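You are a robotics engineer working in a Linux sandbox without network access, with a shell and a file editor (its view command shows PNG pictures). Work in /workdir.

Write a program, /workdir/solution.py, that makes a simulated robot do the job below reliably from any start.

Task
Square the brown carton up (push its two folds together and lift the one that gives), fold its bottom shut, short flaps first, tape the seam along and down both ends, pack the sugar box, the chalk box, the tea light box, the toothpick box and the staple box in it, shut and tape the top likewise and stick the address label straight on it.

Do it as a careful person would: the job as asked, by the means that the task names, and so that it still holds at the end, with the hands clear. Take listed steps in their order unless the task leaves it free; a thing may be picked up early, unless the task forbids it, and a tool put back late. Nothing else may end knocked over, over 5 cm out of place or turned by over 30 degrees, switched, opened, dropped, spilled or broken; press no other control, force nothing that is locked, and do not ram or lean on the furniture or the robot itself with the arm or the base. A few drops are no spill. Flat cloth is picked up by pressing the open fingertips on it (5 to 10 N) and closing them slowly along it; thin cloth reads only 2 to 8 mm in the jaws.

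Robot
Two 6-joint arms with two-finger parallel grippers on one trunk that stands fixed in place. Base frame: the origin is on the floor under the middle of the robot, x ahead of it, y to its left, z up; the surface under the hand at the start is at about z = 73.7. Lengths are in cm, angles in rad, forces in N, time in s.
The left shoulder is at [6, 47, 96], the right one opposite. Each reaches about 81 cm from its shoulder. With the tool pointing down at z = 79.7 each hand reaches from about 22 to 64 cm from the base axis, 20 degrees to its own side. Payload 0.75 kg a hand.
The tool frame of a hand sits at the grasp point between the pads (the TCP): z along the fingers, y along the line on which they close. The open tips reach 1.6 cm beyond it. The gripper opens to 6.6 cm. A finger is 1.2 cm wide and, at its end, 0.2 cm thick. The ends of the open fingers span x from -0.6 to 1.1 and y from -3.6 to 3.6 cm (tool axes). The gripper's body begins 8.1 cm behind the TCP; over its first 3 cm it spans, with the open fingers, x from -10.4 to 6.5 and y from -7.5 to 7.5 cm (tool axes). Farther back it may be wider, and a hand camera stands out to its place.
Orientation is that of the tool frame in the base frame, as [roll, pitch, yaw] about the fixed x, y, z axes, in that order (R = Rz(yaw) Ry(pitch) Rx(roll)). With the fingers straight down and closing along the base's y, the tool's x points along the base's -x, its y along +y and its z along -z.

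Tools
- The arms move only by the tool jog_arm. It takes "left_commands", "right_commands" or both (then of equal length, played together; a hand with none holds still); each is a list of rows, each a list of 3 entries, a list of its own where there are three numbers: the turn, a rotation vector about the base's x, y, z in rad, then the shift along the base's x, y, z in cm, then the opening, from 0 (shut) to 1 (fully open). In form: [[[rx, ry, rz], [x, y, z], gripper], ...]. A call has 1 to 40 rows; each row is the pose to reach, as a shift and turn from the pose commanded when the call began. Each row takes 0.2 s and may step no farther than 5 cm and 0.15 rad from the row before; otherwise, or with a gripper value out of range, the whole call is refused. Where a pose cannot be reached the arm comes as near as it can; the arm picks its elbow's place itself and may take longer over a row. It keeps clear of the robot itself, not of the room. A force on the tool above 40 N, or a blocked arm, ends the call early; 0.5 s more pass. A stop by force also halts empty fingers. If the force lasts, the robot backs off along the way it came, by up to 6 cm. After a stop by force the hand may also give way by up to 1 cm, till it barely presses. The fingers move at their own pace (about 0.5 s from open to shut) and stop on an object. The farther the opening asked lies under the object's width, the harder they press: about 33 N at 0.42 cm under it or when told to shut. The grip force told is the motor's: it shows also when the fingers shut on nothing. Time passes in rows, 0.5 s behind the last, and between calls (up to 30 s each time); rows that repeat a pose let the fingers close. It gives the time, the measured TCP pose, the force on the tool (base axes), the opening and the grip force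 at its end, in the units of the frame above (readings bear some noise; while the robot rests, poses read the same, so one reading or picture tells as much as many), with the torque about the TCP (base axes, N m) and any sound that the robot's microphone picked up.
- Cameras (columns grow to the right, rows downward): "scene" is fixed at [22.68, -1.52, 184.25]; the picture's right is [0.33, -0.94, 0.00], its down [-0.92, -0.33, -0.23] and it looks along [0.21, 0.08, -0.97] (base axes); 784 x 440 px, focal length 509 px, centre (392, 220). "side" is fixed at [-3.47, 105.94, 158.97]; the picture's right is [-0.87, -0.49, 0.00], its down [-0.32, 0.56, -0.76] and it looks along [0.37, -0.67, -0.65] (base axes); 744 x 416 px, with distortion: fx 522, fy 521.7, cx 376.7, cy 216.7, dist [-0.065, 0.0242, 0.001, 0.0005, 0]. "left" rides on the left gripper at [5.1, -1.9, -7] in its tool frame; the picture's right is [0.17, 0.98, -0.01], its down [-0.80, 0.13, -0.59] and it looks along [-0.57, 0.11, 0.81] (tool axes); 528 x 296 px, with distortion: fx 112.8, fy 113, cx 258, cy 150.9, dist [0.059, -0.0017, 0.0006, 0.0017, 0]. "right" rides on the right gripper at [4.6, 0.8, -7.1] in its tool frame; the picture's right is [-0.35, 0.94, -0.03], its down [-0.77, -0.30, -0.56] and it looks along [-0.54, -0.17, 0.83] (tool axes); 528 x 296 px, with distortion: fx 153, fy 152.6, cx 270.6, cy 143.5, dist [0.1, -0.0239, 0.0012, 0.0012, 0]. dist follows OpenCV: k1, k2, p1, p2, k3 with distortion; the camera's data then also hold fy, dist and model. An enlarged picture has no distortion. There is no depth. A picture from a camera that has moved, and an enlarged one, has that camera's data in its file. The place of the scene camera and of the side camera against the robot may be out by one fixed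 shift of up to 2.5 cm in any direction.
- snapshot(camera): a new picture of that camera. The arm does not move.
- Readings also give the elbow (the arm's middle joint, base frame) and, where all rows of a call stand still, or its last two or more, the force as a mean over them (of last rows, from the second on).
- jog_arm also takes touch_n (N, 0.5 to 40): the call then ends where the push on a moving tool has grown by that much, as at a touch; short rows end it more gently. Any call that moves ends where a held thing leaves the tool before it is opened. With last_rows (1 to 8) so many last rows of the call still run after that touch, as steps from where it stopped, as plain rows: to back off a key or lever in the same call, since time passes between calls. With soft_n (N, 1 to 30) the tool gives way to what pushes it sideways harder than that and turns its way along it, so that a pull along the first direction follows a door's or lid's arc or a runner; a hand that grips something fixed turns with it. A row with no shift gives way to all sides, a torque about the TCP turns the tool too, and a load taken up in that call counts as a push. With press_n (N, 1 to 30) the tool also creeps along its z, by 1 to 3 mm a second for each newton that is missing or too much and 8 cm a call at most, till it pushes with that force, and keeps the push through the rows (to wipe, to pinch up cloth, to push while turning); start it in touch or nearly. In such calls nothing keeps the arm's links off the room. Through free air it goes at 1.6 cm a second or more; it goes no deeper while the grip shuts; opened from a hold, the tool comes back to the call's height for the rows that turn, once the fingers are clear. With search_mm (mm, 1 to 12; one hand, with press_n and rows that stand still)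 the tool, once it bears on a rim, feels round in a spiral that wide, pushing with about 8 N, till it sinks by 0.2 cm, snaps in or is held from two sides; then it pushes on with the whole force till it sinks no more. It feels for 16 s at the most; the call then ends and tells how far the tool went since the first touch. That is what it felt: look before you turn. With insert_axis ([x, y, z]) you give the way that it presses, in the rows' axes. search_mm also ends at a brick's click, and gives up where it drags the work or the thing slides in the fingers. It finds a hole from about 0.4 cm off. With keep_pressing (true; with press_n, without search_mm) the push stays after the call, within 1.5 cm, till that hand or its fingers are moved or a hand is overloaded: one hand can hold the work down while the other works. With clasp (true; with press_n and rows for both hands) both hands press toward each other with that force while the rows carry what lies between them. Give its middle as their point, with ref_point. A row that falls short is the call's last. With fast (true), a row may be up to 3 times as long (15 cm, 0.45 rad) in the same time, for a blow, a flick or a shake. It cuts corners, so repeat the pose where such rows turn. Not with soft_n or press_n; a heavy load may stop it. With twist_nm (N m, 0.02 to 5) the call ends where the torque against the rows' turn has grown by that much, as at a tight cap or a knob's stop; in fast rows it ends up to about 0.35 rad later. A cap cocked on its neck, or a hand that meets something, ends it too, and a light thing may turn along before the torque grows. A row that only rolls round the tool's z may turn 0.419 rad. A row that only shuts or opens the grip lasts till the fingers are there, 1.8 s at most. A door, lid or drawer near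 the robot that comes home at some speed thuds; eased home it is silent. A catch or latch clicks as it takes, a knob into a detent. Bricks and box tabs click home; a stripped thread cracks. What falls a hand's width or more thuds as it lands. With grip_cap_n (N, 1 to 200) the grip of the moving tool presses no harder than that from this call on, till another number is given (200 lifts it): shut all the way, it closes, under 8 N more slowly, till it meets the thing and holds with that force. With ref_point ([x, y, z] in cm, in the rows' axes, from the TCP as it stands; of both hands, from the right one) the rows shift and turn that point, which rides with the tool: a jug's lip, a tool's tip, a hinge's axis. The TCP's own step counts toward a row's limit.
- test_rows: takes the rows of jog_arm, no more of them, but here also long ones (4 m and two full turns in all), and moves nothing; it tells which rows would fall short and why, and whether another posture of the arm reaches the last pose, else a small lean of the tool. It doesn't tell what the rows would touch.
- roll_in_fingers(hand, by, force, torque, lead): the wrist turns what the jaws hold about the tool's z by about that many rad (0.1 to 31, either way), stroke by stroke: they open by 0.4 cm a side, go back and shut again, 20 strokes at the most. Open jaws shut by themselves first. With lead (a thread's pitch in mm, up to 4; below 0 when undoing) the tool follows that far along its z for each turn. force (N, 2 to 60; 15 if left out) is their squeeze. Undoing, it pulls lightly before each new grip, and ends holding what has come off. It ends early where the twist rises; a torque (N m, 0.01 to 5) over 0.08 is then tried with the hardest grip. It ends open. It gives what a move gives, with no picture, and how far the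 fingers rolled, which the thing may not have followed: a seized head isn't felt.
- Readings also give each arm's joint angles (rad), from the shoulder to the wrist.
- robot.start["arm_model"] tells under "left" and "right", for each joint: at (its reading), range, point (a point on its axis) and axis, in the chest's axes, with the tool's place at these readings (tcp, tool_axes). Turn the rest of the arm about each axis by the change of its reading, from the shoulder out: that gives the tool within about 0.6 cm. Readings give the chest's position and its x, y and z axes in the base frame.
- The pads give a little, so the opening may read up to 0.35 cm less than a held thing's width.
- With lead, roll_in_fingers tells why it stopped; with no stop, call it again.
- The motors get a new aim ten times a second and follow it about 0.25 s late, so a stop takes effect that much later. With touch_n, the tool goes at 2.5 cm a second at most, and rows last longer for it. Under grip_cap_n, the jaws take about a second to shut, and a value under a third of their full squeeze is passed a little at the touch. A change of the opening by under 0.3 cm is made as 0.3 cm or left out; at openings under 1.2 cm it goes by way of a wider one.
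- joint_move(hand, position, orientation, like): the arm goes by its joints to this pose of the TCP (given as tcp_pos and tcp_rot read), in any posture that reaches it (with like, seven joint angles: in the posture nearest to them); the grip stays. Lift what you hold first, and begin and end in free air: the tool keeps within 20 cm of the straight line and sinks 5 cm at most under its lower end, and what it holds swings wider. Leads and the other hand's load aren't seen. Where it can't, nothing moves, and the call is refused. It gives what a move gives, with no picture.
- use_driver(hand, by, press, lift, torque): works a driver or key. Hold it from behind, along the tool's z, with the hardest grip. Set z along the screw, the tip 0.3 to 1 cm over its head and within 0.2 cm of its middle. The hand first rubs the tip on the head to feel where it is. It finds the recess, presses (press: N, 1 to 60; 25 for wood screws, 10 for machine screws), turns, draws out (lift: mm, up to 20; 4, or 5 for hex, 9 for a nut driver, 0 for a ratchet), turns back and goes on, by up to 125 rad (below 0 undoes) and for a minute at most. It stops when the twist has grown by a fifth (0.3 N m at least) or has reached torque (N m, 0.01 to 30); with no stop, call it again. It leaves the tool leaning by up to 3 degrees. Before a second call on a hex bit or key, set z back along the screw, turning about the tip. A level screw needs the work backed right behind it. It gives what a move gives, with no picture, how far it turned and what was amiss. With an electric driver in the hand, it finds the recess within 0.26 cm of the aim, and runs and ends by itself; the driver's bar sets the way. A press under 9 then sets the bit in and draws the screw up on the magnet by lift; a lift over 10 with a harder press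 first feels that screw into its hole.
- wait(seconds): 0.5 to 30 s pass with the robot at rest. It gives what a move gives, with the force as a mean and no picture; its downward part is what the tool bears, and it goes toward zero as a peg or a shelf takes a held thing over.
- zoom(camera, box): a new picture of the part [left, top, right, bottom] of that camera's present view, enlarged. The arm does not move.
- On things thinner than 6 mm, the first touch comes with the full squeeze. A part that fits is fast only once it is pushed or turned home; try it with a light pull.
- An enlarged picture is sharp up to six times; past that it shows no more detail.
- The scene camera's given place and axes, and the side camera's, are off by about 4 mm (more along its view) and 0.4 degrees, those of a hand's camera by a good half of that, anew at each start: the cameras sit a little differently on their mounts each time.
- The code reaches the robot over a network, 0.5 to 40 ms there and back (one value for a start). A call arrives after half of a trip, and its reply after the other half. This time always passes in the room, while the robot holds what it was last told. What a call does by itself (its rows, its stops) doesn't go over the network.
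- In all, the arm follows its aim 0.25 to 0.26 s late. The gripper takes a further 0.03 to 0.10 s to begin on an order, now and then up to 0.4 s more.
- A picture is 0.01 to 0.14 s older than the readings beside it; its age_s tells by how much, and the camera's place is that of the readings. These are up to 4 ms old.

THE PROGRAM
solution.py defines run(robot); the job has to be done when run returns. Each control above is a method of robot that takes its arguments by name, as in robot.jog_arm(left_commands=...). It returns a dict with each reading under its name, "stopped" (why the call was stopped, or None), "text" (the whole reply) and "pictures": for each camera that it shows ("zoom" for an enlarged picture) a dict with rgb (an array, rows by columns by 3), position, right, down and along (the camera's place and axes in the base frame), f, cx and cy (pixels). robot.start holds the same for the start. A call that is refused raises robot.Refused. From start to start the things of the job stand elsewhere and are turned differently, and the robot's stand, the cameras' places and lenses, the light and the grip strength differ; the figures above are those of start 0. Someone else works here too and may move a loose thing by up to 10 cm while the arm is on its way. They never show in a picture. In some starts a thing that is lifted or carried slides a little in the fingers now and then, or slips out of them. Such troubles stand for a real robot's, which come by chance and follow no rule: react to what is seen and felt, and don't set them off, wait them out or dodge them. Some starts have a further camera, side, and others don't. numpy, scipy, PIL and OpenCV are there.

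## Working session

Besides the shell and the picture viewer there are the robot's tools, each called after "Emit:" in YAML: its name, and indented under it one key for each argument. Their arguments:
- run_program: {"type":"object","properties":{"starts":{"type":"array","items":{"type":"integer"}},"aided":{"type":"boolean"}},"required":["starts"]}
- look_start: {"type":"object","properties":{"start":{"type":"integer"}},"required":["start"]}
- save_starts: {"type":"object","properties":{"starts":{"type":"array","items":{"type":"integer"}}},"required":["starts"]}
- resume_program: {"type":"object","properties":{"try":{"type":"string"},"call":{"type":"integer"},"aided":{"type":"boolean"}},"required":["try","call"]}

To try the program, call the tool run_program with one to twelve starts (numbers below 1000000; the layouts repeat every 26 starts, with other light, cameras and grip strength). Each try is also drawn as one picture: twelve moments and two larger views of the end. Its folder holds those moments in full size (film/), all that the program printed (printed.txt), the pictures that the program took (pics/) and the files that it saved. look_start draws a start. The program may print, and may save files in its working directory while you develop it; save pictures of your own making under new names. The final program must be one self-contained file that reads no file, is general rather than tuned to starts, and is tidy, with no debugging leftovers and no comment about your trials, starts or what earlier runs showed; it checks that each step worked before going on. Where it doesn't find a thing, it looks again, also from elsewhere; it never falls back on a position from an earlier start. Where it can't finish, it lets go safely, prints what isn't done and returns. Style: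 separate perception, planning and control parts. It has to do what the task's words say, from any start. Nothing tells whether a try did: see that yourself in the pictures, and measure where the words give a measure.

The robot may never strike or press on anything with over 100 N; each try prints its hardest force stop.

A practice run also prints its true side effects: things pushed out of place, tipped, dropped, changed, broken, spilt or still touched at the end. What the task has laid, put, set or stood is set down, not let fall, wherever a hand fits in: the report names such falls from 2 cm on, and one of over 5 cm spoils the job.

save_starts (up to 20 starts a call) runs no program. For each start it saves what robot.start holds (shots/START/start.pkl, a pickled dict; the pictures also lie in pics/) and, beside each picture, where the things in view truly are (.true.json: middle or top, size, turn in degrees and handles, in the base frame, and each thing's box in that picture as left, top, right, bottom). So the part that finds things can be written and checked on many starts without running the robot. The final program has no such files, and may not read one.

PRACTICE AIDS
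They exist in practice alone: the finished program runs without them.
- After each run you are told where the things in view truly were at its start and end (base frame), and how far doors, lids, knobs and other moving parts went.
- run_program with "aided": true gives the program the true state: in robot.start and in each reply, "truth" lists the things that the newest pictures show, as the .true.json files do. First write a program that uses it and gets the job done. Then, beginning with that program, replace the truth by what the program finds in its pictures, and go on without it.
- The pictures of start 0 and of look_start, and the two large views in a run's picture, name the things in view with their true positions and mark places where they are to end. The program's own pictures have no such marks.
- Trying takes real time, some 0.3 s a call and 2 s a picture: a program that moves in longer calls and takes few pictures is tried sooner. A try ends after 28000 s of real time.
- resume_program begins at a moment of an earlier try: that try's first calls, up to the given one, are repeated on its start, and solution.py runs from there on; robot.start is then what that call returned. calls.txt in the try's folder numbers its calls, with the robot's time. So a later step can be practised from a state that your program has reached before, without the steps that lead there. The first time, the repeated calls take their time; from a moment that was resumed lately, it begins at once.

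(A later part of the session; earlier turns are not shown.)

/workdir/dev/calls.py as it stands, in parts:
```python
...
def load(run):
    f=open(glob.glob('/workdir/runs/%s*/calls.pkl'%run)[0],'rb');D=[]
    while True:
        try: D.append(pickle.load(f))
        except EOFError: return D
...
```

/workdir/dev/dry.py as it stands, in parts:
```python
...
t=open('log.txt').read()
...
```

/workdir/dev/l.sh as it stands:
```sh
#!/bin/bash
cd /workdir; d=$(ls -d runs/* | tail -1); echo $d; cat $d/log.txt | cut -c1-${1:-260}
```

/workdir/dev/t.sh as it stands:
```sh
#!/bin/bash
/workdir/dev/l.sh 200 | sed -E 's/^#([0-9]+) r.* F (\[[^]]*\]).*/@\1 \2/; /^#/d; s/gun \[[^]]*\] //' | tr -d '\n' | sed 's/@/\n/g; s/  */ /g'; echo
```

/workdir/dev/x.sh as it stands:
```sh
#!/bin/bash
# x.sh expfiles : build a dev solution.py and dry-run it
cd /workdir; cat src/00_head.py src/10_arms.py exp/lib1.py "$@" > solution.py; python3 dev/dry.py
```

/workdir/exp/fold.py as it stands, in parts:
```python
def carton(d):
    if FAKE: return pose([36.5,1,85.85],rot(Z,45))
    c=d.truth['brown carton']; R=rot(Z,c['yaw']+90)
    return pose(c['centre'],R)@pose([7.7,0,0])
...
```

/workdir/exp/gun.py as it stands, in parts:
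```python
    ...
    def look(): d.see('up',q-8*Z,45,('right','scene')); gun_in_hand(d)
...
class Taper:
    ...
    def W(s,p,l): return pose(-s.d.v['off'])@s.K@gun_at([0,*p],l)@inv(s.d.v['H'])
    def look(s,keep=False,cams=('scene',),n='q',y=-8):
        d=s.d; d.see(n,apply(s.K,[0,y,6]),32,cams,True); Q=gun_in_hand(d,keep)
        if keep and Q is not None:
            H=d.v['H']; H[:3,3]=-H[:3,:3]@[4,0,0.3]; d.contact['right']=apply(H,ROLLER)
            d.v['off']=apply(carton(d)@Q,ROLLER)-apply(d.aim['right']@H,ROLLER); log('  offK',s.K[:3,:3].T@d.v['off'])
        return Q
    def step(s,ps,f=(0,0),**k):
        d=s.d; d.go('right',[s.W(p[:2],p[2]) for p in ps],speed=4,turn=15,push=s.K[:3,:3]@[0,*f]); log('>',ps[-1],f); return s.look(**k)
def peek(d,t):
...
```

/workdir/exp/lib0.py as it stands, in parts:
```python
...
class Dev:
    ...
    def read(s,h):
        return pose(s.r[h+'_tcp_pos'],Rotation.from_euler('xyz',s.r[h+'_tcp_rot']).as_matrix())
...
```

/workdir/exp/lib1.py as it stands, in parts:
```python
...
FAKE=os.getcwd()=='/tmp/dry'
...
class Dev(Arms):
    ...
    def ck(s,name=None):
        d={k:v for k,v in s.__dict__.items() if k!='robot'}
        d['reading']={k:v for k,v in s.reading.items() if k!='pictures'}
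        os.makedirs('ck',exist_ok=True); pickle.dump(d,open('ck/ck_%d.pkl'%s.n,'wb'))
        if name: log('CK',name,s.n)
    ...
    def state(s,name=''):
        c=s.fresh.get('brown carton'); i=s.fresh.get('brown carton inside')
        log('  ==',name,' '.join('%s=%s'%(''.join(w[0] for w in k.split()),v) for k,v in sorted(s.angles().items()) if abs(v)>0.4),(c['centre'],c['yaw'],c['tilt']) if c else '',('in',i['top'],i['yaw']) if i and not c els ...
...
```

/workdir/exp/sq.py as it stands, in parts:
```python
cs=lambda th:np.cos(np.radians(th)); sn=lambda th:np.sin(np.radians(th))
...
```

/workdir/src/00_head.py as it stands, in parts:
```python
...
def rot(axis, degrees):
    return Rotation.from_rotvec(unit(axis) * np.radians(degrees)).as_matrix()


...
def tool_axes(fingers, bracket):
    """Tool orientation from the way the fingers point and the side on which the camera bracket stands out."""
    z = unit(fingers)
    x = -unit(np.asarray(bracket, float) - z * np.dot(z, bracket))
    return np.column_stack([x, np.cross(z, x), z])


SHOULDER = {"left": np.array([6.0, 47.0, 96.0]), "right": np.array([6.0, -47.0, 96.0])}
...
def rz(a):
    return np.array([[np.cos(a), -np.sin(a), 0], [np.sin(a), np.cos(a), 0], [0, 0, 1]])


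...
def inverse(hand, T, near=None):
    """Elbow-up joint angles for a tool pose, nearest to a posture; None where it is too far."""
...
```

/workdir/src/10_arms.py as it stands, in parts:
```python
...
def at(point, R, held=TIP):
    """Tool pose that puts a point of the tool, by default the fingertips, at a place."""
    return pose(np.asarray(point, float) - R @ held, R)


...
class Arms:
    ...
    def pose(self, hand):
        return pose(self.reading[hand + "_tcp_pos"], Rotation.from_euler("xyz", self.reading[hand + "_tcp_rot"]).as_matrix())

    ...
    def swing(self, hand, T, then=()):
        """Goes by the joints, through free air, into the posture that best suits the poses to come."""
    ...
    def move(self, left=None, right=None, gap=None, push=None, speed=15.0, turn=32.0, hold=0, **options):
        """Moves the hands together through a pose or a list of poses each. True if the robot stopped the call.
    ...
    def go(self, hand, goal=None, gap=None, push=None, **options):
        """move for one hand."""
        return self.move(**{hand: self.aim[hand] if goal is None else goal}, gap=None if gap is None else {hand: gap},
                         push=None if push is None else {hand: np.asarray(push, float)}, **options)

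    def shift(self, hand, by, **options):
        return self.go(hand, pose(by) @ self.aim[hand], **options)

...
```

View /workdir/view/a.png

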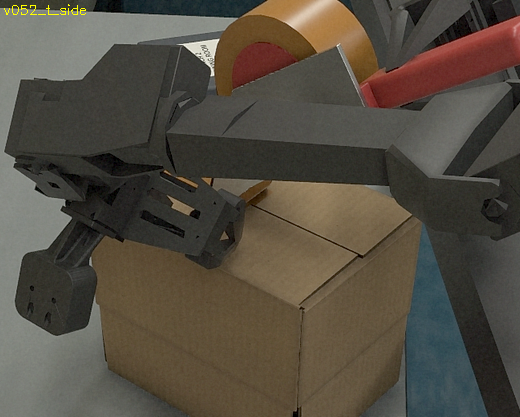

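```bash
cd /workdir && cat dev/ov.py dev/mont.py | head -50; python3 - <<'E'
import pickle,numpy as np,cv2
from PIL import Image
ims=[]
for s in (0,2,3,5,8,11,14,17,21):
    st=pickle.load(open(f'/workdir/shots/{s}/start.pkl','rb')); C=st['pictures']['scene']
    k=2.6; xs=np.arange(100,5,-1/k); ys=np.arange(75,-85,-1/k)
    P=np.stack([*np.meshgrid(xs,ys,indexing='ij'),np.full((len(xs),len(ys)),74.)],-1)-C['position']
    z=P@C['along']; u=C['cx']+C['f']*(P@C['right'])/z; v=C['cy']+C['f']*(P@C['down'])/z
    im=cv2.remap(np.array(C['rgb']),u.astype('f4'),v.astype('f4'),cv2.INTER_LINEAR); im=(255*(im/255.)**.7).astype('u1')
    for x in range(20,100,20):
        for y in range(-80,75,20): cv2.circle(im,(int((75-y)*k),int((100-x)*k)),1,(255,255,0) if y else (0,255,255),-1)
    cv2.putText(im,str(s),(3,14),0,.5,(255,255,0)); ims.append(im)
Image.fromarray(np.vstack([np.hstack(ims[i:i+3]) for i in (0,3,6)])).save('/workdir/view/a.png')
E
```

```text
import sys,pickle,glob,itertools
sys.path.insert(0,'/workdir/dev')
from mont import mont
exec(open('/workdir/src/00_head.py').read())
def proj(pic,P):
    C=pose(pic['position'],np.column_stack([pic['right'],pic['down'],pic['along']]))
    p=apply(inv(C),P)
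    if (p[:,2]<0.3*np.hypot(p[:,0],p[:,1])).any(): return None
    K=np.array([[pic['f'],0,pic['cx']],[0,pic.get('fy',pic['f']),pic['cy']],[0,0,1]])
    return cv2.projectPoints(p,np.zeros(3),np.zeros(3),K,np.array(pic.get('dist',[0]*5),float))[0][:,0]
ims=[]
for f in sys.argv[1:]:
    pic,r,tr=pickle.load(open(f,'rb'))
    im=np.ascontiguousarray((255*(pic['rgb']/255.)**0.7).astype(np.uint8))
    for n,t in tr.items():
        if n.endswith('box') or n=='address label':
            P=np.array([[-.5,-.5,.5],[.5,-.5,.5],[.5,.5,.5],[-.5,.5,.5]])*t['size']@rot(Z,t['yaw']).T+t['centre']
            uv=proj(pic,P)
            if uv is not None: cv2.polylines(im,[uv.round().astype(np.int32)],True,(255,0,255),1)
    ims.append(im)
mont(ims,3,'/workdir/view/a.png')
import sys,pickle,numpy as np,cv2
from PIL import Image
def mont(ims,cols,out):
    h=max(i.shape[0] for i in ims);w=max(i.shape[1] for i in ims)
    rows=(len(ims)+cols-1)//cols
    M=np.zeros((rows*h,cols*w,3),np.uint8)
    for k,i in enumerate(ims):
        M[k//cols*h:k//cols*h+i.shape[0],k%cols*w:k%cols*w+i.shape[1]]=i
    Image.fromarray(M).save(out)
if __name__=='__main__':
    for g in range(0,26,6):
        ims=[]
        for s in range(g,min(26,g+6)):
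            d=pickle.load(open(f'shots/{s}/start.pkl','rb'))
            im=d['pictures']['scene']['rgb'].copy()
            cv2.putText(im,str(s),(5,25),0,1,(255,255,0),2)
            ims.append(im)
        mont(ims,2,f'view/scenes{g}.png')
```

View /workdir/view/a.png

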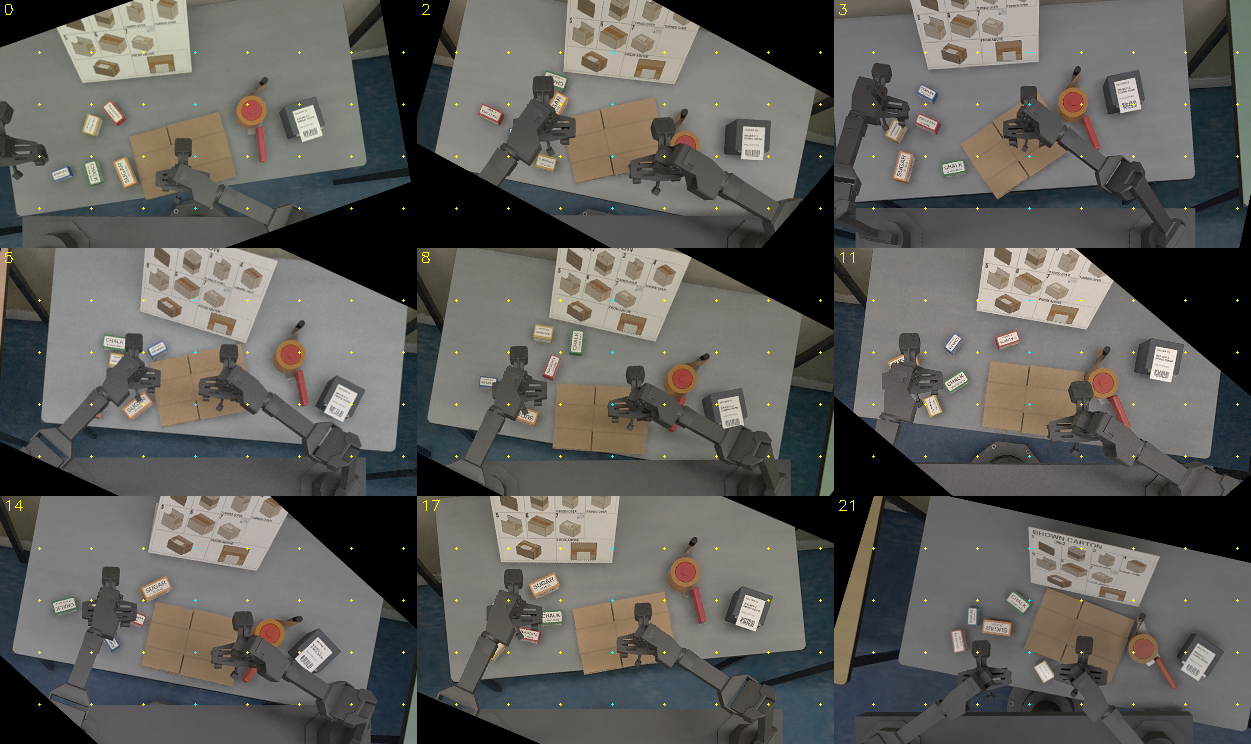

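```bash
cd /workdir && python3 - <<'E'
import re
s=open('/workdir/exp/gun.py').read()
s=s.replace("d=s.d; d.go('right',[s.W(p[:2],p[2]) for p in ps],","d=s.d; ps=s.fine(ps); d.go('right',[s.W(p[:2],p[2]) for p in ps],")
s=s.replace("    def step(s,","""    def fine(s,ps):
        o=[s.d.v.get('at',ps[0])]
        for p in ps: o+=[tuple(q) for q in np.linspace(o[-1],p,int(abs(p[2]-o[-1][2])//9)+2)[1:].tolist()]
        s.d.v['at']=o[-1]; return o[1:]
    def step(s,""")
open('/workdir/exp/gun.py','w').write(s)
E
cat > exp/e28.py <<'E'
def hold2(up=0): return at([5.8,3,5.3+up],tool_axes([-.6,-.45,-.66],-Z),[-0.6,0,1.6])
def main(robot):
    d=Dev(robot,('054',134)); t=Taper(d); V=dict(cams=('side',),n='t',y=8); K=t.K; d.v['at']=(10.3,6.4,14)
    t.step([(11,7.6,14),(12,8,30)])
    d.shift('left',3*Z,push=0*Z,speed=5)
    d.go('left',[K@hold2(3),K@hold2(1)],gap=3); d.go('left',K@hold2(-0.2),push=-13*Z,speed=4); d.state()
    S=pose(-13*K[:3,1])
    d.move(S@d.aim['left'],S@d.aim['right'],push={'left':-13*Z-5*K[:3,1]},speed=5); d.go('left',push=-15*Z); d.state('slid')
    t.K=S@K if FAKE else carton(d)
    t.step([(14,7,60),(14,3,86),(13.3,2.5,86)],keep=True,**V); d.ck('side')
    for y in (12.6,12.2,11.8,11.4,11.0):
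        t.step([(y,2.5,86)],(0,0))
        if 'rip' in d.reading['text']: break
    t.step([(y,0.5,86)],(-3,0),**V); d.ck('down')
    for l in (70,60,50): t.step([(12.6,0.5,l)])
    t.look(**V)
E
dev/x.sh exp/sq.py exp/turn.py exp/fold.py exp/gun.py exp/e28.py | tail -12; cat dev/dry.py
```

```text
DRY call 138 arms 3.1 rail plate 6 / 7
DRY call 139 arms 3.1 rail plate 0 / 5
DRY call 140 arms 3.1 rail plate 0 / 13
DRY call 141 arms 3.1 rail plate 0 / 2
DRY call 142 arms 3.1 rail plate 0 / 36
DRY call 154 right 0.8 rail platform 2 / 3
DRY call 156 right 1.3 rail platform 0 / 8
DRY call 160 arms 3.2 rail roll 4 / 6
DRY ok
#!/usr/bin/env python3
"""dry.py [start] : run solution.py against a kinematic fake robot (no physics)"""
import sys,os,runpy,pickle,json,shutil,numpy as np
from scipy.spatial.transform import Rotation
sys.path.insert(0,'/workdir/dev'); import geo
shutil.rmtree('/tmp/dry',ignore_errors=True); os.makedirs('/tmp/dry'); os.chdir('/tmp/dry')
M=runpy.run_path('/workdir/solution.py'); G=M['run'].__globals__
k=int(sys.argv[1]) if len(sys.argv)>1 else 8
class Fake:
    Refused=RuntimeError; fake=True
    def __init__(s):
        s.start=pickle.load(open('/workdir/shots/%d/start.pkl'%k,'rb'))
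        t=json.load(open('/workdir/shots/%d/pics/000_scene.true.json'%k)); s.start['truth']=[v for v in t.values() if isinstance(v,list)][0]
    def reply(s,**new):
        r=dict(s.d.reading); r.update(new,text='',stopped=None,truth=list(s.d.truth.values())); return r
    def put(s,h,T,q): return {h+'_tcp_pos':T[:3,3],h+'_tcp_rot':Rotation.from_matrix(T[:3,:3]).as_euler('xyz'),h+'_joint angles':np.insert(q*G['MIRROR'][h],2,0)}
    def jog_arm(s,**k):
        new={}; tr={h:[(s.d.aim[h],s.d.joints(h))] for h in G['HANDS']}
        for h in G['HANDS']:
            if h+'_commands' not in k: continue
            rows=k[h+'_commands']; S=s.d.sent[h]; R0=Rotation.from_rotvec(rows[-1][0]).as_matrix().T@S[:3,:3]; p0=S[:3,3]-rows[-1][1]; q=s.d.joints(h); worst=(9,None)
            for r in rows:
                T=G['pose'](p0+r[1],Rotation.from_rotvec(r[0]).as_matrix()@R0); m=G['posture_margin'](h,[T],q); q1=G['inverse'](h,T,q); q=q if q1 is None else q1
                if m<worst[0]: worst=(m,q)
            if worst[0]<0.03: print('DRY call',s.d.n+1,h,'margin %.2f'%worst[0],worst[1].round(2))
            new.update(s.put(h,s.d.aim[h],G['inverse'](h,s.d.aim[h],q)))
            tr[h]=[(T,G['inverse'](h,T)) for T in s.paths[h]]
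        out={}
        n=max(map(len,tr.values()))
        for i in sorted({*range(0,n,2),n-1}):
            A={h:geo.arm(G,h,*t[min(i,len(t)-1)],s.d.gap[h],s.d.v['H'] if h=='right' and s.d.burden[h][0]>2 else None) for h,t in tr.items()}
            for key,c in (('arms',geo.near(A['left'],A['right'])),*((h,geo.room(A[h],73.2)) for h in A)): out[key]=min(out.get(key,(99,)),c+(i,))
        for key,c in out.items():
            if c[0]<(3.5 if key=='arms' else 1.5): print('DRY call',s.d.n+1,key,*c,'/',n)
        return s.reply(**new)
    def joint_move(s,hand,position,orientation,like):
        print('DRY swing',s.d.n+1,hand)
        return s.reply(**{hand+'_tcp_pos':position,hand+'_tcp_rot':orientation,hand+'_joint angles':like})
    def snapshot(s,camera): return s.reply(pictures={camera:s.start['pictures'][camera]})
    def zoom(s,camera,box): return s.reply(pictures={'zoom':s.start['pictures'][camera]})
    def wait(s,seconds): return s.reply()
f=Fake(); init=G['Dev'].__init__
def ini(d,*a,**k): f.d=d; init(d,*a,**k)
G['Dev'].__init__=ini; cm=G['Arms'].commands; f.paths={}
def com(d,h,path,*a): f.paths[h]=path; return cm(d,h,path,*a)
G['Arms'].commands=com
M['run'](f)
t=open('log.txt').read()
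print('DRY ok' if 'File "' not in t else t[t.index('File "'):][-500:])
```

```bash
cd /workdir && sed -i 's/-13\*K\[:3,1\]/-15.5*K[:3,1]/; s/\[-.6,-.45,-.66\]/[-.6,-.5,-.62]/' exp/e28.py && dev/x.sh exp/sq.py exp/turn.py exp/fold.py exp/gun.py exp/e28.py | tail -4
```

```text
DRY call 156 right 1.3 rail platform 0 / 8
DRY call 158 arms 3.3 rail roll 5 / 6
DRY call 160 arms 3.0 rail roll 2 / 6
DRY ok
```

Emit:
resume_program:
  try: "054_start8"
  call: 134
  aided: true

```text
start 8: the program ran to its end; ended at 260 s after 29 calls; force stops 0; side effects: branch carton back bottom is still touched; tape gun is still touched; picture: runs/056_start8/film.png
truly, at the start (base frame, cm): brown carton middle [35.6, 12.9, 73.4], turned -95.0 degrees; sugar box middle [36.2, 35.0, 75.0], turned 71.0 degrees; brown carton inside top [31.1, 13.2, 81.0], turned -95.0 degrees; chalk box middle [64.1, 14.6, 74.3], turned -6.0 degrees; tea light box middle [54.4, 24.1, 74.9], turned -22.0 degrees; toothpick box middle [67.4, 27.3, 74.9], turned 80.0 degrees; staple box middle [48.9, 48.4, 74.5], turned 83.0 degrees; address label middle [35.0, -40.8, 80.7], turned -79.0 degrees; brown carton back bottom flap middle [25.5, -1.4, 74.3], turned to 0.0 degrees (shut 90.0, open 0.0); brown carton back wall middle [34.4, -2.1, 74.3], turned to 178.0 degrees (shut 90.0, open 0.0); brown carton front bottom flap middle [26.7, 13.6, 73.4], turned to 0.0 degrees (shut 90.0, open 0.0); brown carton back top flap middle [43.3, -2.8, 74.3], turned to 0.0 degrees (shut 90.0, open 0.0); brown carton left bottom flap middle [27.3, 16.5, 74.0], turned to 0.0 degrees (shut 90.0, open 0.0); brown carton left wall middle [35.8, 15.9, 74.0], turned to 2.0 degrees (shut 90.0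, open 0.0); brown carton front top flap middle [44.4, 12.2, 73.4], turned to 0.0 degrees (shut 90.0, open 0.0); brown carton left top flap middle [44.3, 15.2, 74.0], turned to 0.0 degrees (shut 90.0, open 0.0)
truly, at the end (base frame, cm): brown carton middle [31.5, -5.5, 85.8], turned -40.0 degrees; sugar box middle [36.2, 35.0, 75.0], turned 71.0 degrees; brown carton inside top [36.4, 0.4, 90.3], turned -40.0 degrees; chalk box middle [64.1, 14.6, 74.3], turned -6.0 degrees; tea light box middle [54.4, 24.1, 74.9], turned -22.0 degrees; toothpick box middle [67.4, 27.3, 74.9], turned 80.0 degrees; staple box middle [48.9, 48.4, 74.5], turned 83.0 degrees; address label middle [35.0, -40.8, 80.7], turned -79.0 degrees; brown carton right bottom flap middle [41.9, -4.1, 90.5], turned to 90.0 degrees (shut 90.0, open 0.0); red tape gun middle [20.6, 18.7, 89.5], turned -49.0 degrees; brown carton back bottom flap middle [39.2, 3.1, 90.9], turned to 90.3 degrees (shut 90.0, open 0.0); brown carton back wall middle [41.6, 6.0, 85.8], turned to 91.4 degrees (shut 90.0, open 0.0); brown carton front bottom flap middle [33.9, -2.6, 90.9], turned to 90.2 degrees (shut 90.0, open 0.0); brown carton right top flap middle [44.7, -6.6, 77.3], turned to 0.0 degrees (shut 90.0, open 0.0); brown carton back top flap middle [41.6, 6.0, 77.0], turned to 1.0 degrees (shut 90.0, open 0.0); brown carton left bottom flap middle [31.3, 4.6, 90.5], turned to 90.0 degrees (shut 90.0, open 0.0)
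truly, parts that move: brown carton back bottom flap turns from 90 (shut) to 0 (open) degrees: 0 at the start, 0 to 90.3 on the way, 90.3 at the end; brown carton back wall turns from 90 (shut) to 0 (open) degrees: 178 at the start, 91.4 to 178 on the way, 91.4 at the end; brown carton front bottom flap turns from 90 (shut) to 0 (open) degrees: 0 at the start, 0 to 90.3 on the way, 90.2 at the end; brown carton back top flap turns from 90 (shut) to 0 (open) degrees: 0 at the start, 0 to 2.6 on the way, 1 at the end; brown carton left bottom flap turns from 90 (shut) to 0 (open) degrees: 0 at the start, 0 to 90 on the way, 90 at the end; brown carton left wall turns from 90 (shut) to 0 (open) degrees: 2 at the start, 2 to 88.6 on the way, 88.6 at the end; brown carton front top flap turns from 90 (shut) to 0 (open) degrees: 0 at the start, 0 to 0 on the way, 0 at the end; brown carton left top flap turns from 90 (shut) to 0 (open) degrees: 0 at the start, 0 to 0 on the way, -0 at the end
```

```bash
cd /workdir && dev/t.sh; python3 dev/v.py c=3 s=0.8 g=0.7 'v*_t_side'
```

```text
runs/056_start8
135 [-1 -7 -5]> (12.0, 8.0, 30.0) (0, 0) rel 102 twist -0 rollerK [-0.2 12.2 7.5] lean 29 side 2 yaw -1 == bb=90.3 bt=1.9 bw=91.4 fb=90.3 lb=90.0 lw=88.6 rb=90.0 ([30.7, -3.1, 85.8], -44.0, 90) 
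140 [ 2 8 -6] ['heard: snap'] == slid bb=90.3 bt=1.0 bw=91.4 fb=90.3 rb=90.0 rw=88.6 ([31.0, -3.5, 85.8], -46.0, 90) 
142 [ 0 -8 -3]
143 [ 0 11 -8]> (13.3, 2.5, 86.0) (0, 0) rel 101 twist 0 rollerK [ 0. 12.1 0.8] lean 85 side 6 yaw -0 offK [ 0.55 -2.25 -2.32]CK side 144
145 [ 1 -8 -2]> (12.6, 2.5, 86.0) (0, 0) rel 101 twist 1 rollerK [ 0.4 12.8 3.3] lean 84 side 0 yaw -0
147 [-1 12 -8]> (12.2, 2.5, 86.0) (0, 0) rel 101 twist 0 rollerK [ 0.1 12.4 2.6] lean 85 side 1 yaw 0
149 [ -3 18 -13]> (11.8, 2.5, 86.0) (0, 0) rel 101 twist 0 rollerK [-0.1 11.8 1.6] lean 86 side 2 yaw -0
151 [ -3 23 -15]> (11.4, 2.5, 86.0) (0, 0) rel 101 twist 1 rollerK [ 0.1 11.8 0.9] lean 86 side 2 yaw 1
153 [ -3 25 -17]> (11.0, 2.5, 86.0) (0, 0) rel 101 twist 0 rollerK [ 0.6 11.8 0.2] lean 86 side 2 yaw 2
155 [-1 -4 -4]> (11.0, 0.5, 86.0) (-3, 0) rel 101 twist 0 rollerK [ 1.8 11.9 -0.3] lean 85 side 1 yaw 5CK down 156
157 [ 0 -2 -2] stopped in row 8 (right hand): the arm was blocked; the commanded pose is now the measured []> (12.6, 0.5, 70.0) (0, 0) rel 101 twist 0 rollerK [ 1.9 12.9 -4.4] lean 71 side 4 yaw 7
159 [ 0 -2 -3] stopped in row 8 (right hand): the arm was blocked; the commanded pose is now the measured []> (12.6, 0.5, 60.0) (0, 0) rel 101 twist 0 rollerK [ 1.7 13.1 -5.4] lean 69 side 4 yaw 7
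161 [ 0 -3 0] stopped in row 7 (right hand): the arm was blocked (hand on the robot's body); the command []> (12.6, 0.5, 50.0) (0, 0) rel 101 twist 0 rollerK [ 1.8 13.3 -6.8] lean 65 side 4 yaw 7 rel 101 twist 0 rollerK [ 1.8 13.4 -6.9] lean 65 side 4 yaw 7
/workdir/runs/056_start8 3
```

View /workdir/view/a.png

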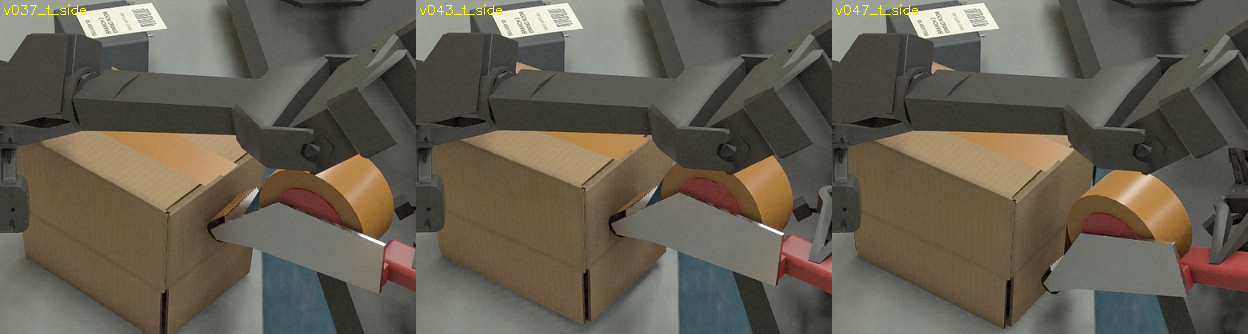

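```bash
cd /workdir && dev/l.sh 100 | grep '^#' | head -16; python3 - <<'E'
import pickle,numpy as np
np.set_printoptions(precision=3,suppress=True,linewidth=160)
exec(open('/workdir/src/00_head.py').read())
f=open('/workdir/runs/056_start8/calls.pkl','rb')
while True:
    try: c=pickle.load(f)
    except EOFError: break
    if 'right' in c['hs'] and c['n']<156:
        q=np.delete(c['r']['right_joint angles'],2); print(c['n'],q.round(2),'q-sent',q-inverse('right',c['sent']['right'],q))
E
```

```text
#135 r [ 22.3  17.1 112.8] e [-0.08  0.02 -0.14] 1.5 F [-1 -7 -5] o 2.18
#137 l [40.2  5.4 94.6] e [-0.18 -0.1   0.14] 0.2 F [ 1 -1 -2] o 6.58
#138 l [37.8  8.3 92.8] e [-0.03  0.13  0.03] 0.3 F [ 1 -1  2] o 2.96
#139 l [37.7  8.3 91.3] e [-0.16  0.12 -0.3 ] 0.7 F [-1  1  6] o 2.96
#140 l [49.3 -2.1 91.1] e [ 0.23  0.46 -0.49] 0.9 F [-6  4  3] o 2.96
#140 r [ 33.7   6.5 112.4] e [ 0.19  0.12 -0.54] 1.6 F [ 2  8 -6] o 2.18
#141 l [48.9 -2.3 91. ] e [-0.16  0.27 -0.52] 1.1 F [-4  3  6] o 2.96
#142 r [ 15.2  25.5 102.6] e [ 0.07  0.01 -0.2 ] 2.3 F [ 0 -8 -3] o 2.18
#143 r [13.9 26.6 92.2] e [ 0.07 -0.14 -1.29] 1.7 F [ 0 11 -8] o 2.18
#145 r [13.5 26.9 95.1] e [ 0.1  -0.05 -0.23] 2.1 F [ 1 -8 -2] o 2.18
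#147 r [13.6 26.6 94.2] e [-0.07 -0.08 -1.17] 1.6 F [-1 12 -8] o 2.18
#149 r [13.8 26.2 93. ] e [-0.12 -0.23 -2.39] 1.9 F [ -3  18 -13] o 2.18
#151 r [13.7 25.9 91.9] e [-0.48 -0.21 -3.44] 2.4 F [ -3  23 -15] o 2.18
#153 r [13.7 25.7 91.3] e [-0.72 -0.1  -4.02] 2.7 F [ -3  25 -17] o 2.18
#155 r [15.1 25.5 92. ] e [ 0.59 -0.28 -1.33] 1.8 F [-1 -4 -4] o 2.18
#157 r [15.1 25.3 91.6] e [ 0.36 -0.16 -6.91] 4.7 F [ 0 -2 -2] o 2.18
135 [ 1.49  0.46  1.45  0.9  -0.72 -1.34] q-sent [-0.003  0.01   0.026  0.004  0.003  0.03 ]
140 [ 1.18  0.23  1.83  0.4  -0.64 -0.86] q-sent [-0.     0.047 -0.001  0.013  0.014  0.018]
142 [ 1.63  0.85  1.03  1.18 -0.74 -2.21] q-sent [-0.003  0.014  0.022  0.016  0.007  0.036]
143 [ 1.66  1.05  0.94  1.19 -0.76 -2.48] q-sent [0.003 0.055 0.008 0.019 0.008 0.029]
145 [ 1.66  1.05  0.91  1.11 -0.82 -2.44] q-sent [-0.005  0.018  0.028  0.009  0.008  0.04 ]
147 [ 1.66  1.05  0.94  1.11 -0.82 -2.44] q-sent [0.004 0.059 0.003 0.021 0.007 0.025]
149 [ 1.66  1.05  0.97  1.09 -0.82 -2.41] q-sent [0.006 0.081 0.01  0.019 0.005 0.033]
151 [ 1.66  1.05  1.    1.07 -0.83 -2.38] q-sent [0.008 0.094 0.017 0.009 0.006 0.044]
153 [ 1.66  1.05  1.02  1.06 -0.83 -2.37] q-sent [0.013 0.107 0.008 0.011 0.008 0.037]
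155 [ 1.64  1.05  1.02  1.03 -0.85 -2.33] q-sent [0.019 0.025 0.027 0.006 0.006 0.045]
```

```bash
cd /workdir && cat >> exp/gun.py <<'E'
def hold2(up=0): return at([5.8,3,5.3+up],tool_axes([-.6,-.5,-.62],-Z),[-0.6,0,1.6])
def bear(d,h,force):
    for _ in range(8):
        miss=force-d.reading[h+'_force'][2]
        if miss<1 or FAKE: break
        d.shift(h,-Z*np.clip(miss*0.04,0.1,0.4))
E
cat > exp/e28.py <<'E'
def main(robot):
    d=Dev(robot,('056',139)); t=Taper(d); V=dict(cams=('side',),n='t',y=8); K=t.K
    for _ in range(3):
        bear(d,'left',17); S=pose(-5.7*K[:3,1])
        d.move(S@d.aim['left'],S@d.aim['right'],push={'left':-13*Z-5*K[:3,1]},speed=5); d.state()
    d.go('left',push=-13*Z); bear(d,'left',17); d.state('slid')
    t.K=S@S@S@K if FAKE else carton(d)
    t.step([(14,7,60),(13.6,5,80),(13.6,1.5,84)],**V); d.ck('side')
    for i in range(8):
        d.go('right',pose(SHOULDER['right'],rz(-0.6/65))@pose(-SHOULDER['right'])@d.aim['right']); t.look()
        if 'rip' in d.reading['text'] or FAKE: break
    t.look(**V); d.ck('stuck')
    d.shift('right',-1.5*Z,speed=3); t.look(**V); d.ck('down')
E
dev/x.sh exp/sq.py exp/turn.py exp/fold.py exp/gun.py exp/e28.py | tail -4
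```

```text
DRY call 143 arms 3.0 rail plate 0 / 2
DRY call 144 arms 3.2 rail plate 0 / 34
DRY call 149 right 0.9 rail platform 2 / 3
DRY ok
```

Emit:
resume_program:
  try: "056_start8"
  call: 139
  aided: true

```text
start 8: the program ran to its end; ended at 271 s after 45 calls; force stops 0; side effects: branch carton back bottom is still touched; tape gun is still touched; picture: runs/057_start8/film.png
truly, at the start (base frame, cm): brown carton middle [35.6, 12.9, 73.4], turned -95.0 degrees; sugar box middle [36.2, 35.0, 75.0], turned 71.0 degrees; brown carton inside top [31.1, 13.2, 81.0], turned -95.0 degrees; chalk box middle [64.1, 14.6, 74.3], turned -6.0 degrees; tea light box middle [54.4, 24.1, 74.9], turned -22.0 degrees; toothpick box middle [67.4, 27.3, 74.9], turned 80.0 degrees; staple box middle [48.9, 48.4, 74.5], turned 83.0 degrees; address label middle [35.0, -40.8, 80.7], turned -79.0 degrees; brown carton back bottom flap middle [25.5, -1.4, 74.3], turned to 0.0 degrees (shut 90.0, open 0.0); brown carton back wall middle [34.4, -2.1, 74.3], turned to 178.0 degrees (shut 90.0, open 0.0); brown carton front bottom flap middle [26.7, 13.6, 73.4], turned to 0.0 degrees (shut 90.0, open 0.0); brown carton back top flap middle [43.3, -2.8, 74.3], turned to 0.0 degrees (shut 90.0, open 0.0); brown carton left bottom flap middle [27.3, 16.5, 74.0], turned to 0.0 degrees (shut 90.0, open 0.0); brown carton left wall middle [35.8, 15.9, 74.0], turned to 2.0 degrees (shut 90.0, open 0.0); brown carton front top flap middle [44.4, 12.2, 73.4], turned to 0.0 degrees (shut 90.0, open 0.0); brown carton left top flap middle [44.3, 15.2, 74.0], turned to 0.0 degrees (shut 90.0, open 0.0)
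truly, at the end (base frame, cm): brown carton middle [32.3, -5.0, 87.4], turned -43.0 degrees; sugar box middle [36.2, 35.0, 75.0], turned 71.0 degrees; brown carton inside top [38.0, 0.1, 91.8], turned -43.0 degrees; chalk box middle [64.1, 14.6, 74.3], turned -6.0 degrees; tea light box middle [54.4, 24.1, 74.9], turned -22.0 degrees; toothpick box middle [67.4, 27.3, 74.9], turned 80.0 degrees; staple box middle [48.9, 48.4, 74.5], turned 83.0 degrees; address label middle [35.0, -40.8, 80.7], turned -79.0 degrees; brown carton right bottom flap middle [43.2, -4.5, 90.8], turned to 90.0 degrees (shut 90.0, open 0.0); red tape gun middle [20.1, 19.3, 94.2], turned -46.0 degrees; brown carton right wall middle [45.3, -6.5, 85.6], turned to 88.6 degrees (shut 90.0, open 0.0); brown carton back bottom flap middle [41.0, 2.7, 92.4], turned to 90.3 degrees (shut 90.0, open 0.0); brown carton back wall middle [42.9, 6.1, 87.4], turned to 91.4 degrees (shut 90.0, open 0.0); brown carton front bottom flap middle [35.5, -2.8, 92.4], turned to 90.2 degrees (shut 90.0, open 0.0); brown carton back top flap middle [41.7, 7.1, 78.7], turned to 1.0 degrees (shut 90.0, open 0.0); brown carton left bottom flap middle [33.1, 4.5, 93.2], turned to 90.0 degrees (shut 90.0, open 0.0)
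truly, parts that move: brown carton back bottom flap turns from 90 (shut) to 0 (open) degrees: 0 at the start, 0 to 90.3 on the way, 90.3 at the end; brown carton back wall turns from 90 (shut) to 0 (open) degrees: 178 at the start, 91.4 to 178 on the way, 91.4 at the end; brown carton front bottom flap turns from 90 (shut) to 0 (open) degrees: 0 at the start, 0 to 90.3 on the way, 90.2 at the end; brown carton back top flap turns from 90 (shut) to 0 (open) degrees: 0 at the start, 0 to 1.9 on the way, 1 at the end; brown carton left bottom flap turns from 90 (shut) to 0 (open) degrees: 0 at the start, 0 to 90 on the way, 90 at the end; brown carton left wall turns from 90 (shut) to 0 (open) degrees: 2 at the start, 2 to 88.6 on the way, 88.6 at the end; brown carton front top flap turns from 90 (shut) to 0 (open) degrees: 0 at the start, 0 to 0 on the way, 0 at the end; brown carton left top flap turns from 90 (shut) to 0 (open) degrees: 0 at the start, 0 to 0 on the way, 0 at the end
```

```bash
cd /workdir && dev/l.sh 100 | grep '^#.* l ' | sed -E 's/ e .* F/ F/; s/ o .*//' | tr '\n' ' '; dev/t.sh | sed -E 's/[a-z]{2}=[-0-9.]+ //g'; python3 dev/v.py c=3 s=0.8 g=0.7 'v*_t_side'
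```

```text
#140 l [37.8  8.2 91.3] F [-1  0 10] #141 l [37.9  8.1 91.3] F [ 1  0 12] #142 l [38.   8.  91.3] F [ 0  0 13] #143 l [37.9  7.9 91.3] F [ 3 -1 13] #144 l [38.   7.9 91.3] F [ 2 -1 15] #145 l [38.   7.9 91.3] F [ 2 -1 16] #146 l [42.4  4.2 91.2] F [-2  2 13] #147 l [42.4  4.  91.2] F [-2  2 14] #148 l [42.5  3.9 91.2] F [ 0  1 16] #149 l [46.5  0.3 91.1] F [-3  2 13] #150 l [46.5  0.2 91.1] F [-2  1 14] #151 l [46.5  0.2 91.1] F [-2  2 15] #152 l [46.4  0.1 91.1] F [-2  1 16] #153 l [50.6 -3.8 90.6] F [-4  3 12] #154 l [50.5 -3.8 90.6] F [ 5 -4 13] #155 l [50.5 -3.8 90.6] F [ 7 -4 14] #156 l [50.5 -3.8 90.6] F [ 4 -3 14] #157 l [50.5 -3.8 90.6] F [ 5 -3 14] #158 l [50.5 -3.8 90.6] F [ 5 -3 16] #159 l [50.5 -3.8 90.6] F [ 5 -3 15] #160 l [50.6 -3.9 90.6] F [ 4 -2 16] #161 l [50.6 -3.9 90.6] F [ 4 -3 16] #162 l [50.6 -3.9 90.6] F [ 6 -5 17] runs/057_start8
146 [ 1 8 -6] == ([30.7, -3.1, 85.8], -44.0, 90) 
149 [ 2 7 -6] ['heard: snap'] == ([30.7, -3.1, 85.8], -44.0, 90) 
153 [ 3 6 -6] ['heard: rip'] == ([32.2, -4.6, 87.4], -43.0, 90) == slid ([32.2, -4.7, 87.4], -43.0, 90) 
163 [ 1 -8 -3] ['heard: snap']
164 [ 0 -6 -1]> (13.6, 1.5, 84.0) (0, 0) rel 102 twist 0 rollerK [-0.2 13.1 0.5] lean 83 side 5 yaw 1CK side 165
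166 [ 0 -2 -3] rel 102 twist 0 rollerK [ 0.2 12.6 0.6] lean 83 side 4 yaw 1
168 [ 1 -3 -4] rel 102 twist 0 rollerK [ 0.4 12.2 0.6] lean 83 side 4 yaw 1
170 [-1 0 -3] rel 102 twist 0 rollerK [ 0.4 11.8 0.6] lean 82 side 4 yaw 2
172 [-1 -6 -2] rel 102 twist 1 rollerK [ 0.3 11.8 0.6] lean 82 side 5 yaw 2
174 [-2 -5 -2] rel 102 twist 1 rollerK [ 0.4 11.8 0.6] lean 82 side 5 yaw 2
176 [-2 -5 -3] rel 102 twist 1 rollerK [ 0.3 11.9 0.7] lean 82 side 5 yaw 2
178 [-3 -5 -2] rel 102 twist 0 rollerK [ 0.5 11.9 0.6] lean 82 side 4 yaw 3
180 [-5 -2 -2] rel 103 twist -0 rollerK [ 0.6 11.9 0.6] lean 81 side 4 yaw 3 rel 103 twist -0 rollerK [ 0.6 11.9 0.6] lean 81 side 4 yaw 3CK stuck 182
183 [-4 -1 0] rel 102 twist -0 rollerK [ 0.7 12.2 -0.2] lean 82 side 4 yaw 2CK down 184
/workdir/runs/057_start8 3
```

View /workdir/view/a.png

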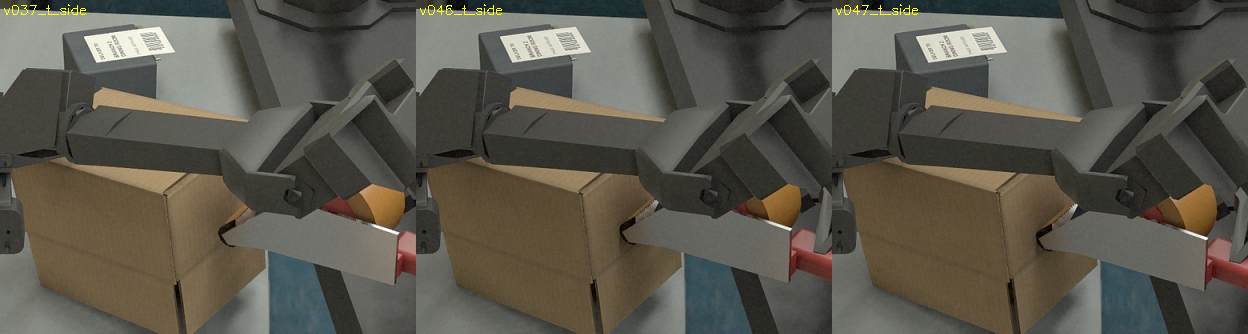

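```bash
cd /workdir; cat runs/053_start8/log.txt | sed -E 's/^#([0-9]+) r.* F (\[[^]]*\]).*/@\1 \2/; /^#/d; s/gun \[[^]]*\] //; s/[a-z]{2}=[-0-9.]+ //g' | tr -d '\n' | sed 's/@/\n/g; s/  */ /g' | cut -c1-170; echo; tail -12 runs/053_start8/solution.py 2>/dev/null | cut -c1-200; ls runs/053_start8 | head -20 | tr '\n' ' '
```

```text
104 [-4 -1 -2]> (-13.5, 2, -72) (0, 0) rel 98 twist 1 rollerK [ 0. -13.3 1.9] lean -70 side 0 yaw 0 offK [-0.36 -1.47 -0.82]CK wall 105
106 [ 7 -1 -10] ['heard: rip']> (-12, 2, -72) (3, 0) rel 98 twist 1 rollerK [ 0.2 -12.2 1.8] lean -70 side 1 yaw 1
108 [ 8 -1 -9]> (-12, 2, -72) (5, 0) rel 98 twist 2 rollerK [ 0.2 -12.2 1.7] lean -70 side 1 yaw 1
110 [ 6 -4 -8]> (-12, 2, -72) (7, 0) rel 98 twist 2 rollerK [ 0.2 -12.2 1.7] lean -70 side 1 yaw 1
112 [ 6 -7 -8]> (-12, 2, -72) (9, 0) rel 98 twist 2 rollerK [ 0.2 -12.2 1.7] lean -70 side 1 yaw 1
114 [10 -3 -9]> (-12, 4.8, -72) (9, 0) rel 98 twist 9 rollerK [ 0.3 -12.1 1.9] lean -61 side 2 yaw 0
116 [ 1 1 -9]
117 [ 0 0 -7]> (-10, 7.3, 14) (0, 0) rel 101 twist 0 rollerK [-0. -9.3 7.6] lean 12 side 2 yaw 3 offK [ 0.3 -1.08 -0.53]
119 [0 1 4] ['heard: rip']> (-10, 6.4, 14) (0, -9) rel 101 twist 0 rollerK [ -0.5 -10. 6.4] lean 13 side 1 yaw -1
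121 [-1 -4 2] ['heard: rip']> (-7, 6.4, 14) (0, -9) rel 101 twist -0 rollerK [-0.5 -8. 6.4] lean 14 side 1 yaw 0CK top 123
124 [-1 -4 2] ['heard: rip']> (-4, 6.4, 14) (0, -6) rel 101 twist 1 rollerK [-0.2 -5. 6.4] lean 15 side 1 yaw -1
126 [-2 -5 -2] ['heard: rip']> (-1, 6.4, 14) (0, -4) rel 101 twist 0 rollerK [-0.2 -1.7 6.4] lean 14 side 1 yaw -1
128 [ 0 1 -7]> (1, 9, 14) (0, 0) rel 100 twist 0 rollerK [0.1 0.9 8. ] lean 13 side 0 yaw -1

    reach(d,'left',[T0,T]); d.go('left',[T0,pose(5*Z)@blend(T0,T,0.8),T]); d.see('t',None,0,('left',))
def main(robot):
    d=Dev(robot,('051',103)); t=Taper(d); V=dict(cams=('side','scene'),n='t')
    t.step([(-13.5,2,-72)],keep=True); d.ck('wall')
    for f in (3,5,7,9): t.step([(-12,2,-72)],(f,0))
    t.step([(-12,4.8,-72)],(9,0))
    t.step([(-13,5,-60),(-12.5,7.5,-20),(-10,7.3,14)],keep=True)
    t.step([(-10,6.4,14)],(0,-9))
    t.step([(-7,6.4,14)],(0,-9),**V); d.ck('top')
    t.step([(-4,6.4,14)],(0,-6))
    t.step([(-1,6.4,14)],(0,-4))
    t.step([(1,9,14)],**V)
calls.pkl calls.txt ck film film.png log.txt pics printed.txt solution.py v022_q_scene.pkl v022_q_scene.png v023_q_scene.pkl v023_q_scene.png v024_q_scene.pkl v024_q_scene.png v025_q_scene.pkl v025_q_scene.png v026_q_scene.pkl v026_q_scene.png v027_q_scene.pkl 
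```

```bash
cd /workdir && cat >> exp/gun.py <<'E'
R_HOLD=tool_axes([0,-sn(28),-cs(28)],Z)
def hold2(up=0): return at([5.8,4,5.3+up],rot(Y,40)@R_HOLD,[1.1,0,1.6])
def pusher(y,z): return at([0,y,z],R_HOLD,[-0.6,0,1.6])
E
cat > exp/e28.py <<'E'
def main(robot):
    d=Dev(robot,('054',130)); t=Taper(d); V=dict(cams=('side',),n='t',y=8); K=t.K; d.v['at']=(-1,6.4,14)
    t.step([(-0.5,8,8)])
    d.shift('left',5*Z,push=0*Z,speed=5); d.shift('left',14*K[:3,1]+4*Z)
    d.swing('left',K@pusher(18,12),[K@pusher(11,-1)])
    d.go('left',[K@pusher(13,-1),K@pusher(11,-1)],speed=8)
    S=pose(K[:3,:3]@[3,-15,0])
    d.move(S@d.aim['left'],S@d.aim['right'],speed=5); d.state('slid')
    K=t.K=S@K if FAKE else carton(d)
    d.go('left',[K@pusher(13,0),K@pusher(13,8)]); d.go('left',[K@hold2(3),K@hold2(1)],gap=0); d.go('left',K@hold2(-0.3),push=-15*Z,speed=4); bear(d,'left',15)
    t.step([(-0.5,7.4,10)],keep=True); d.ck('held')
    t.step([(-0.5,6.4,10)],(0,-7)); t.step([(10.3,6.4,10)],(0,-7))
    t.step([(11,7.6,14),(14,7,60),(13.6,5,80),(13.6,2.5,84)],**V); d.ck('side')
    for i in range(9):
        d.go('right',pose(SHOULDER['right'],rz(-0.9/65))@pose(-SHOULDER['right'])@d.aim['right']); t.look()
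        if 'rip' in d.reading['text'] or FAKE: break
    t.look(**V); d.ck('stuck')
    d.shift('right',-1.5*Z,speed=3); t.look(**V); d.ck('down')
E
sed -i 's/np.clip(miss\*0.04,0.1,0.4)/np.clip(miss*0.09,0.2,0.6)/' exp/gun.py; dev/x.sh exp/sq.py exp/turn.py exp/fold.py exp/gun.py exp/e28.py | tail -12
```

```text
DRY call 131 arms 2.7 finger roller 0 / 5
DRY call 133 arms 3.0 finger plate 4 / 5
DRY call 134 arms 3.3 finger plate 0 / 5
DRY swing 135 left
DRY call 145 arms 2.6 rail plate 8 / 14
DRY call 147 arms 2.6 rail plate 0 / 40
DRY ok
```

Emit:
resume_program:
  try: "054_start8"
  call: 130
  aided: true

```text
start 8: the program ran to its end; ended at 263 s after 42 calls; force stops 0; side effects: branch carton back bottom is still touched; tape gun is still touched; picture: runs/058_start8/film.png
truly, at the start (base frame, cm): brown carton middle [35.6, 12.9, 73.4], turned -95.0 degrees; sugar box middle [36.2, 35.0, 75.0], turned 71.0 degrees; brown carton inside top [31.1, 13.2, 81.0], turned -95.0 degrees; chalk box middle [64.1, 14.6, 74.3], turned -6.0 degrees; tea light box middle [54.4, 24.1, 74.9], turned -22.0 degrees; toothpick box middle [67.4, 27.3, 74.9], turned 80.0 degrees; staple box middle [48.9, 48.4, 74.5], turned 83.0 degrees; address label middle [35.0, -40.8, 80.7], turned -79.0 degrees; brown carton back bottom flap middle [25.5, -1.4, 74.3], turned to 0.0 degrees (shut 90.0, open 0.0); brown carton back wall middle [34.4, -2.1, 74.3], turned to 178.0 degrees (shut 90.0, open 0.0); brown carton front bottom flap middle [26.7, 13.6, 73.4], turned to 0.0 degrees (shut 90.0, open 0.0); brown carton back top flap middle [43.3, -2.8, 74.3], turned to 0.0 degrees (shut 90.0, open 0.0); brown carton left bottom flap middle [27.3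, 16.5, 74.0], turned to 0.0 degrees (shut 90.0, open 0.0); brown carton left wall middle [35.8, 15.9, 74.0], turned to 2.0 degrees (shut 90.0, open 0.0); brown carton front top flap middle [44.4, 12.2, 73.4], turned to 0.0 degrees (shut 90.0, open 0.0); brown carton left top flap middle [44.3, 15.2, 74.0], turned to 0.0 degrees (shut 90.0, open 0.0)
truly, at the end (base frame, cm): brown carton middle [41.1, -13.4, 85.8], turned -42.0 degrees; sugar box middle [36.2, 35.0, 75.0], turned 71.0 degrees; brown carton inside top [46.2, -7.7, 90.3], turned -42.0 degrees; chalk box middle [64.1, 14.6, 74.3], turned -6.0 degrees; tea light box middle [54.4, 24.1, 74.9], turned -22.0 degrees; toothpick box middle [67.4, 27.3, 74.9], turned 80.0 degrees; staple box middle [48.9, 48.4, 74.5], turned 83.0 degrees; address label middle [35.0, -40.8, 80.7], turned -79.0 degrees; brown carton back bottom flap middle [49.1, -5.1, 90.9], turned to 90.3 degrees (shut 90.0, open 0.0); brown carton back wall middle [51.7, -2.3, 85.8], turned to 91.5 degrees (shut 90.0, open 0.0); red tape gun middle [31.7, 9.1, 91.7], turned -48.0 degrees; brown carton left bottom flap middle [41.3, -3.3, 90.5], turned to 90.0 degrees (shut 90.0, open 0.0); brown carton left wall middle [38.5, -0.6, 85.8], turned to 88.6 degrees (shut 90.0, open 0.0); brown carton front bottom flap middle [43.6, -10.6, 90.9], turned to 90.2 degrees (shut 90.0, open 0.0); brown carton right bottom flap middle [51.5, -12.4, 90.5], turned to 90.0 degrees (shut 90.0, open 0.0); brown carton back top flap middle [51.7, -2.3, 77.0], turned to 0.4 degrees (shut 90.0, open 0.0)
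truly, parts that move: brown carton back bottom flap turns from 90 (shut) to 0 (open) degrees: 0 at the start, 0 to 90.3 on the way, 90.3 at the end; brown carton back wall turns from 90 (shut) to 0 (open) degrees: 178 at the start, 91.4 to 178 on the way, 91.5 at the end; brown carton front bottom flap turns from 90 (shut) to 0 (open) degrees: 0 at the start, 0 to 90.3 on the way, 90.2 at the end; brown carton back top flap turns from 90 (shut) to 0 (open) degrees: 0 at the start, 0 to 2.6 on the way, 0.4 at the end; brown carton left bottom flap turns from 90 (shut) to 0 (open) degrees: 0 at the start, 0 to 90 on the way, 90 at the end; brown carton left wall turns from 90 (shut) to 0 (open) degrees: 2 at the start, 2 to 88.6 on the way, 88.6 at the end; brown carton front top flap turns from 90 (shut) to 0 (open) degrees: 0 at the start, 0 to 0 on the way, 0 at the end; brown carton left top flap turns from 90 (shut) to 0 (open) degrees: 0 at the start, 0 to 0 on the way, -0 at the end
```

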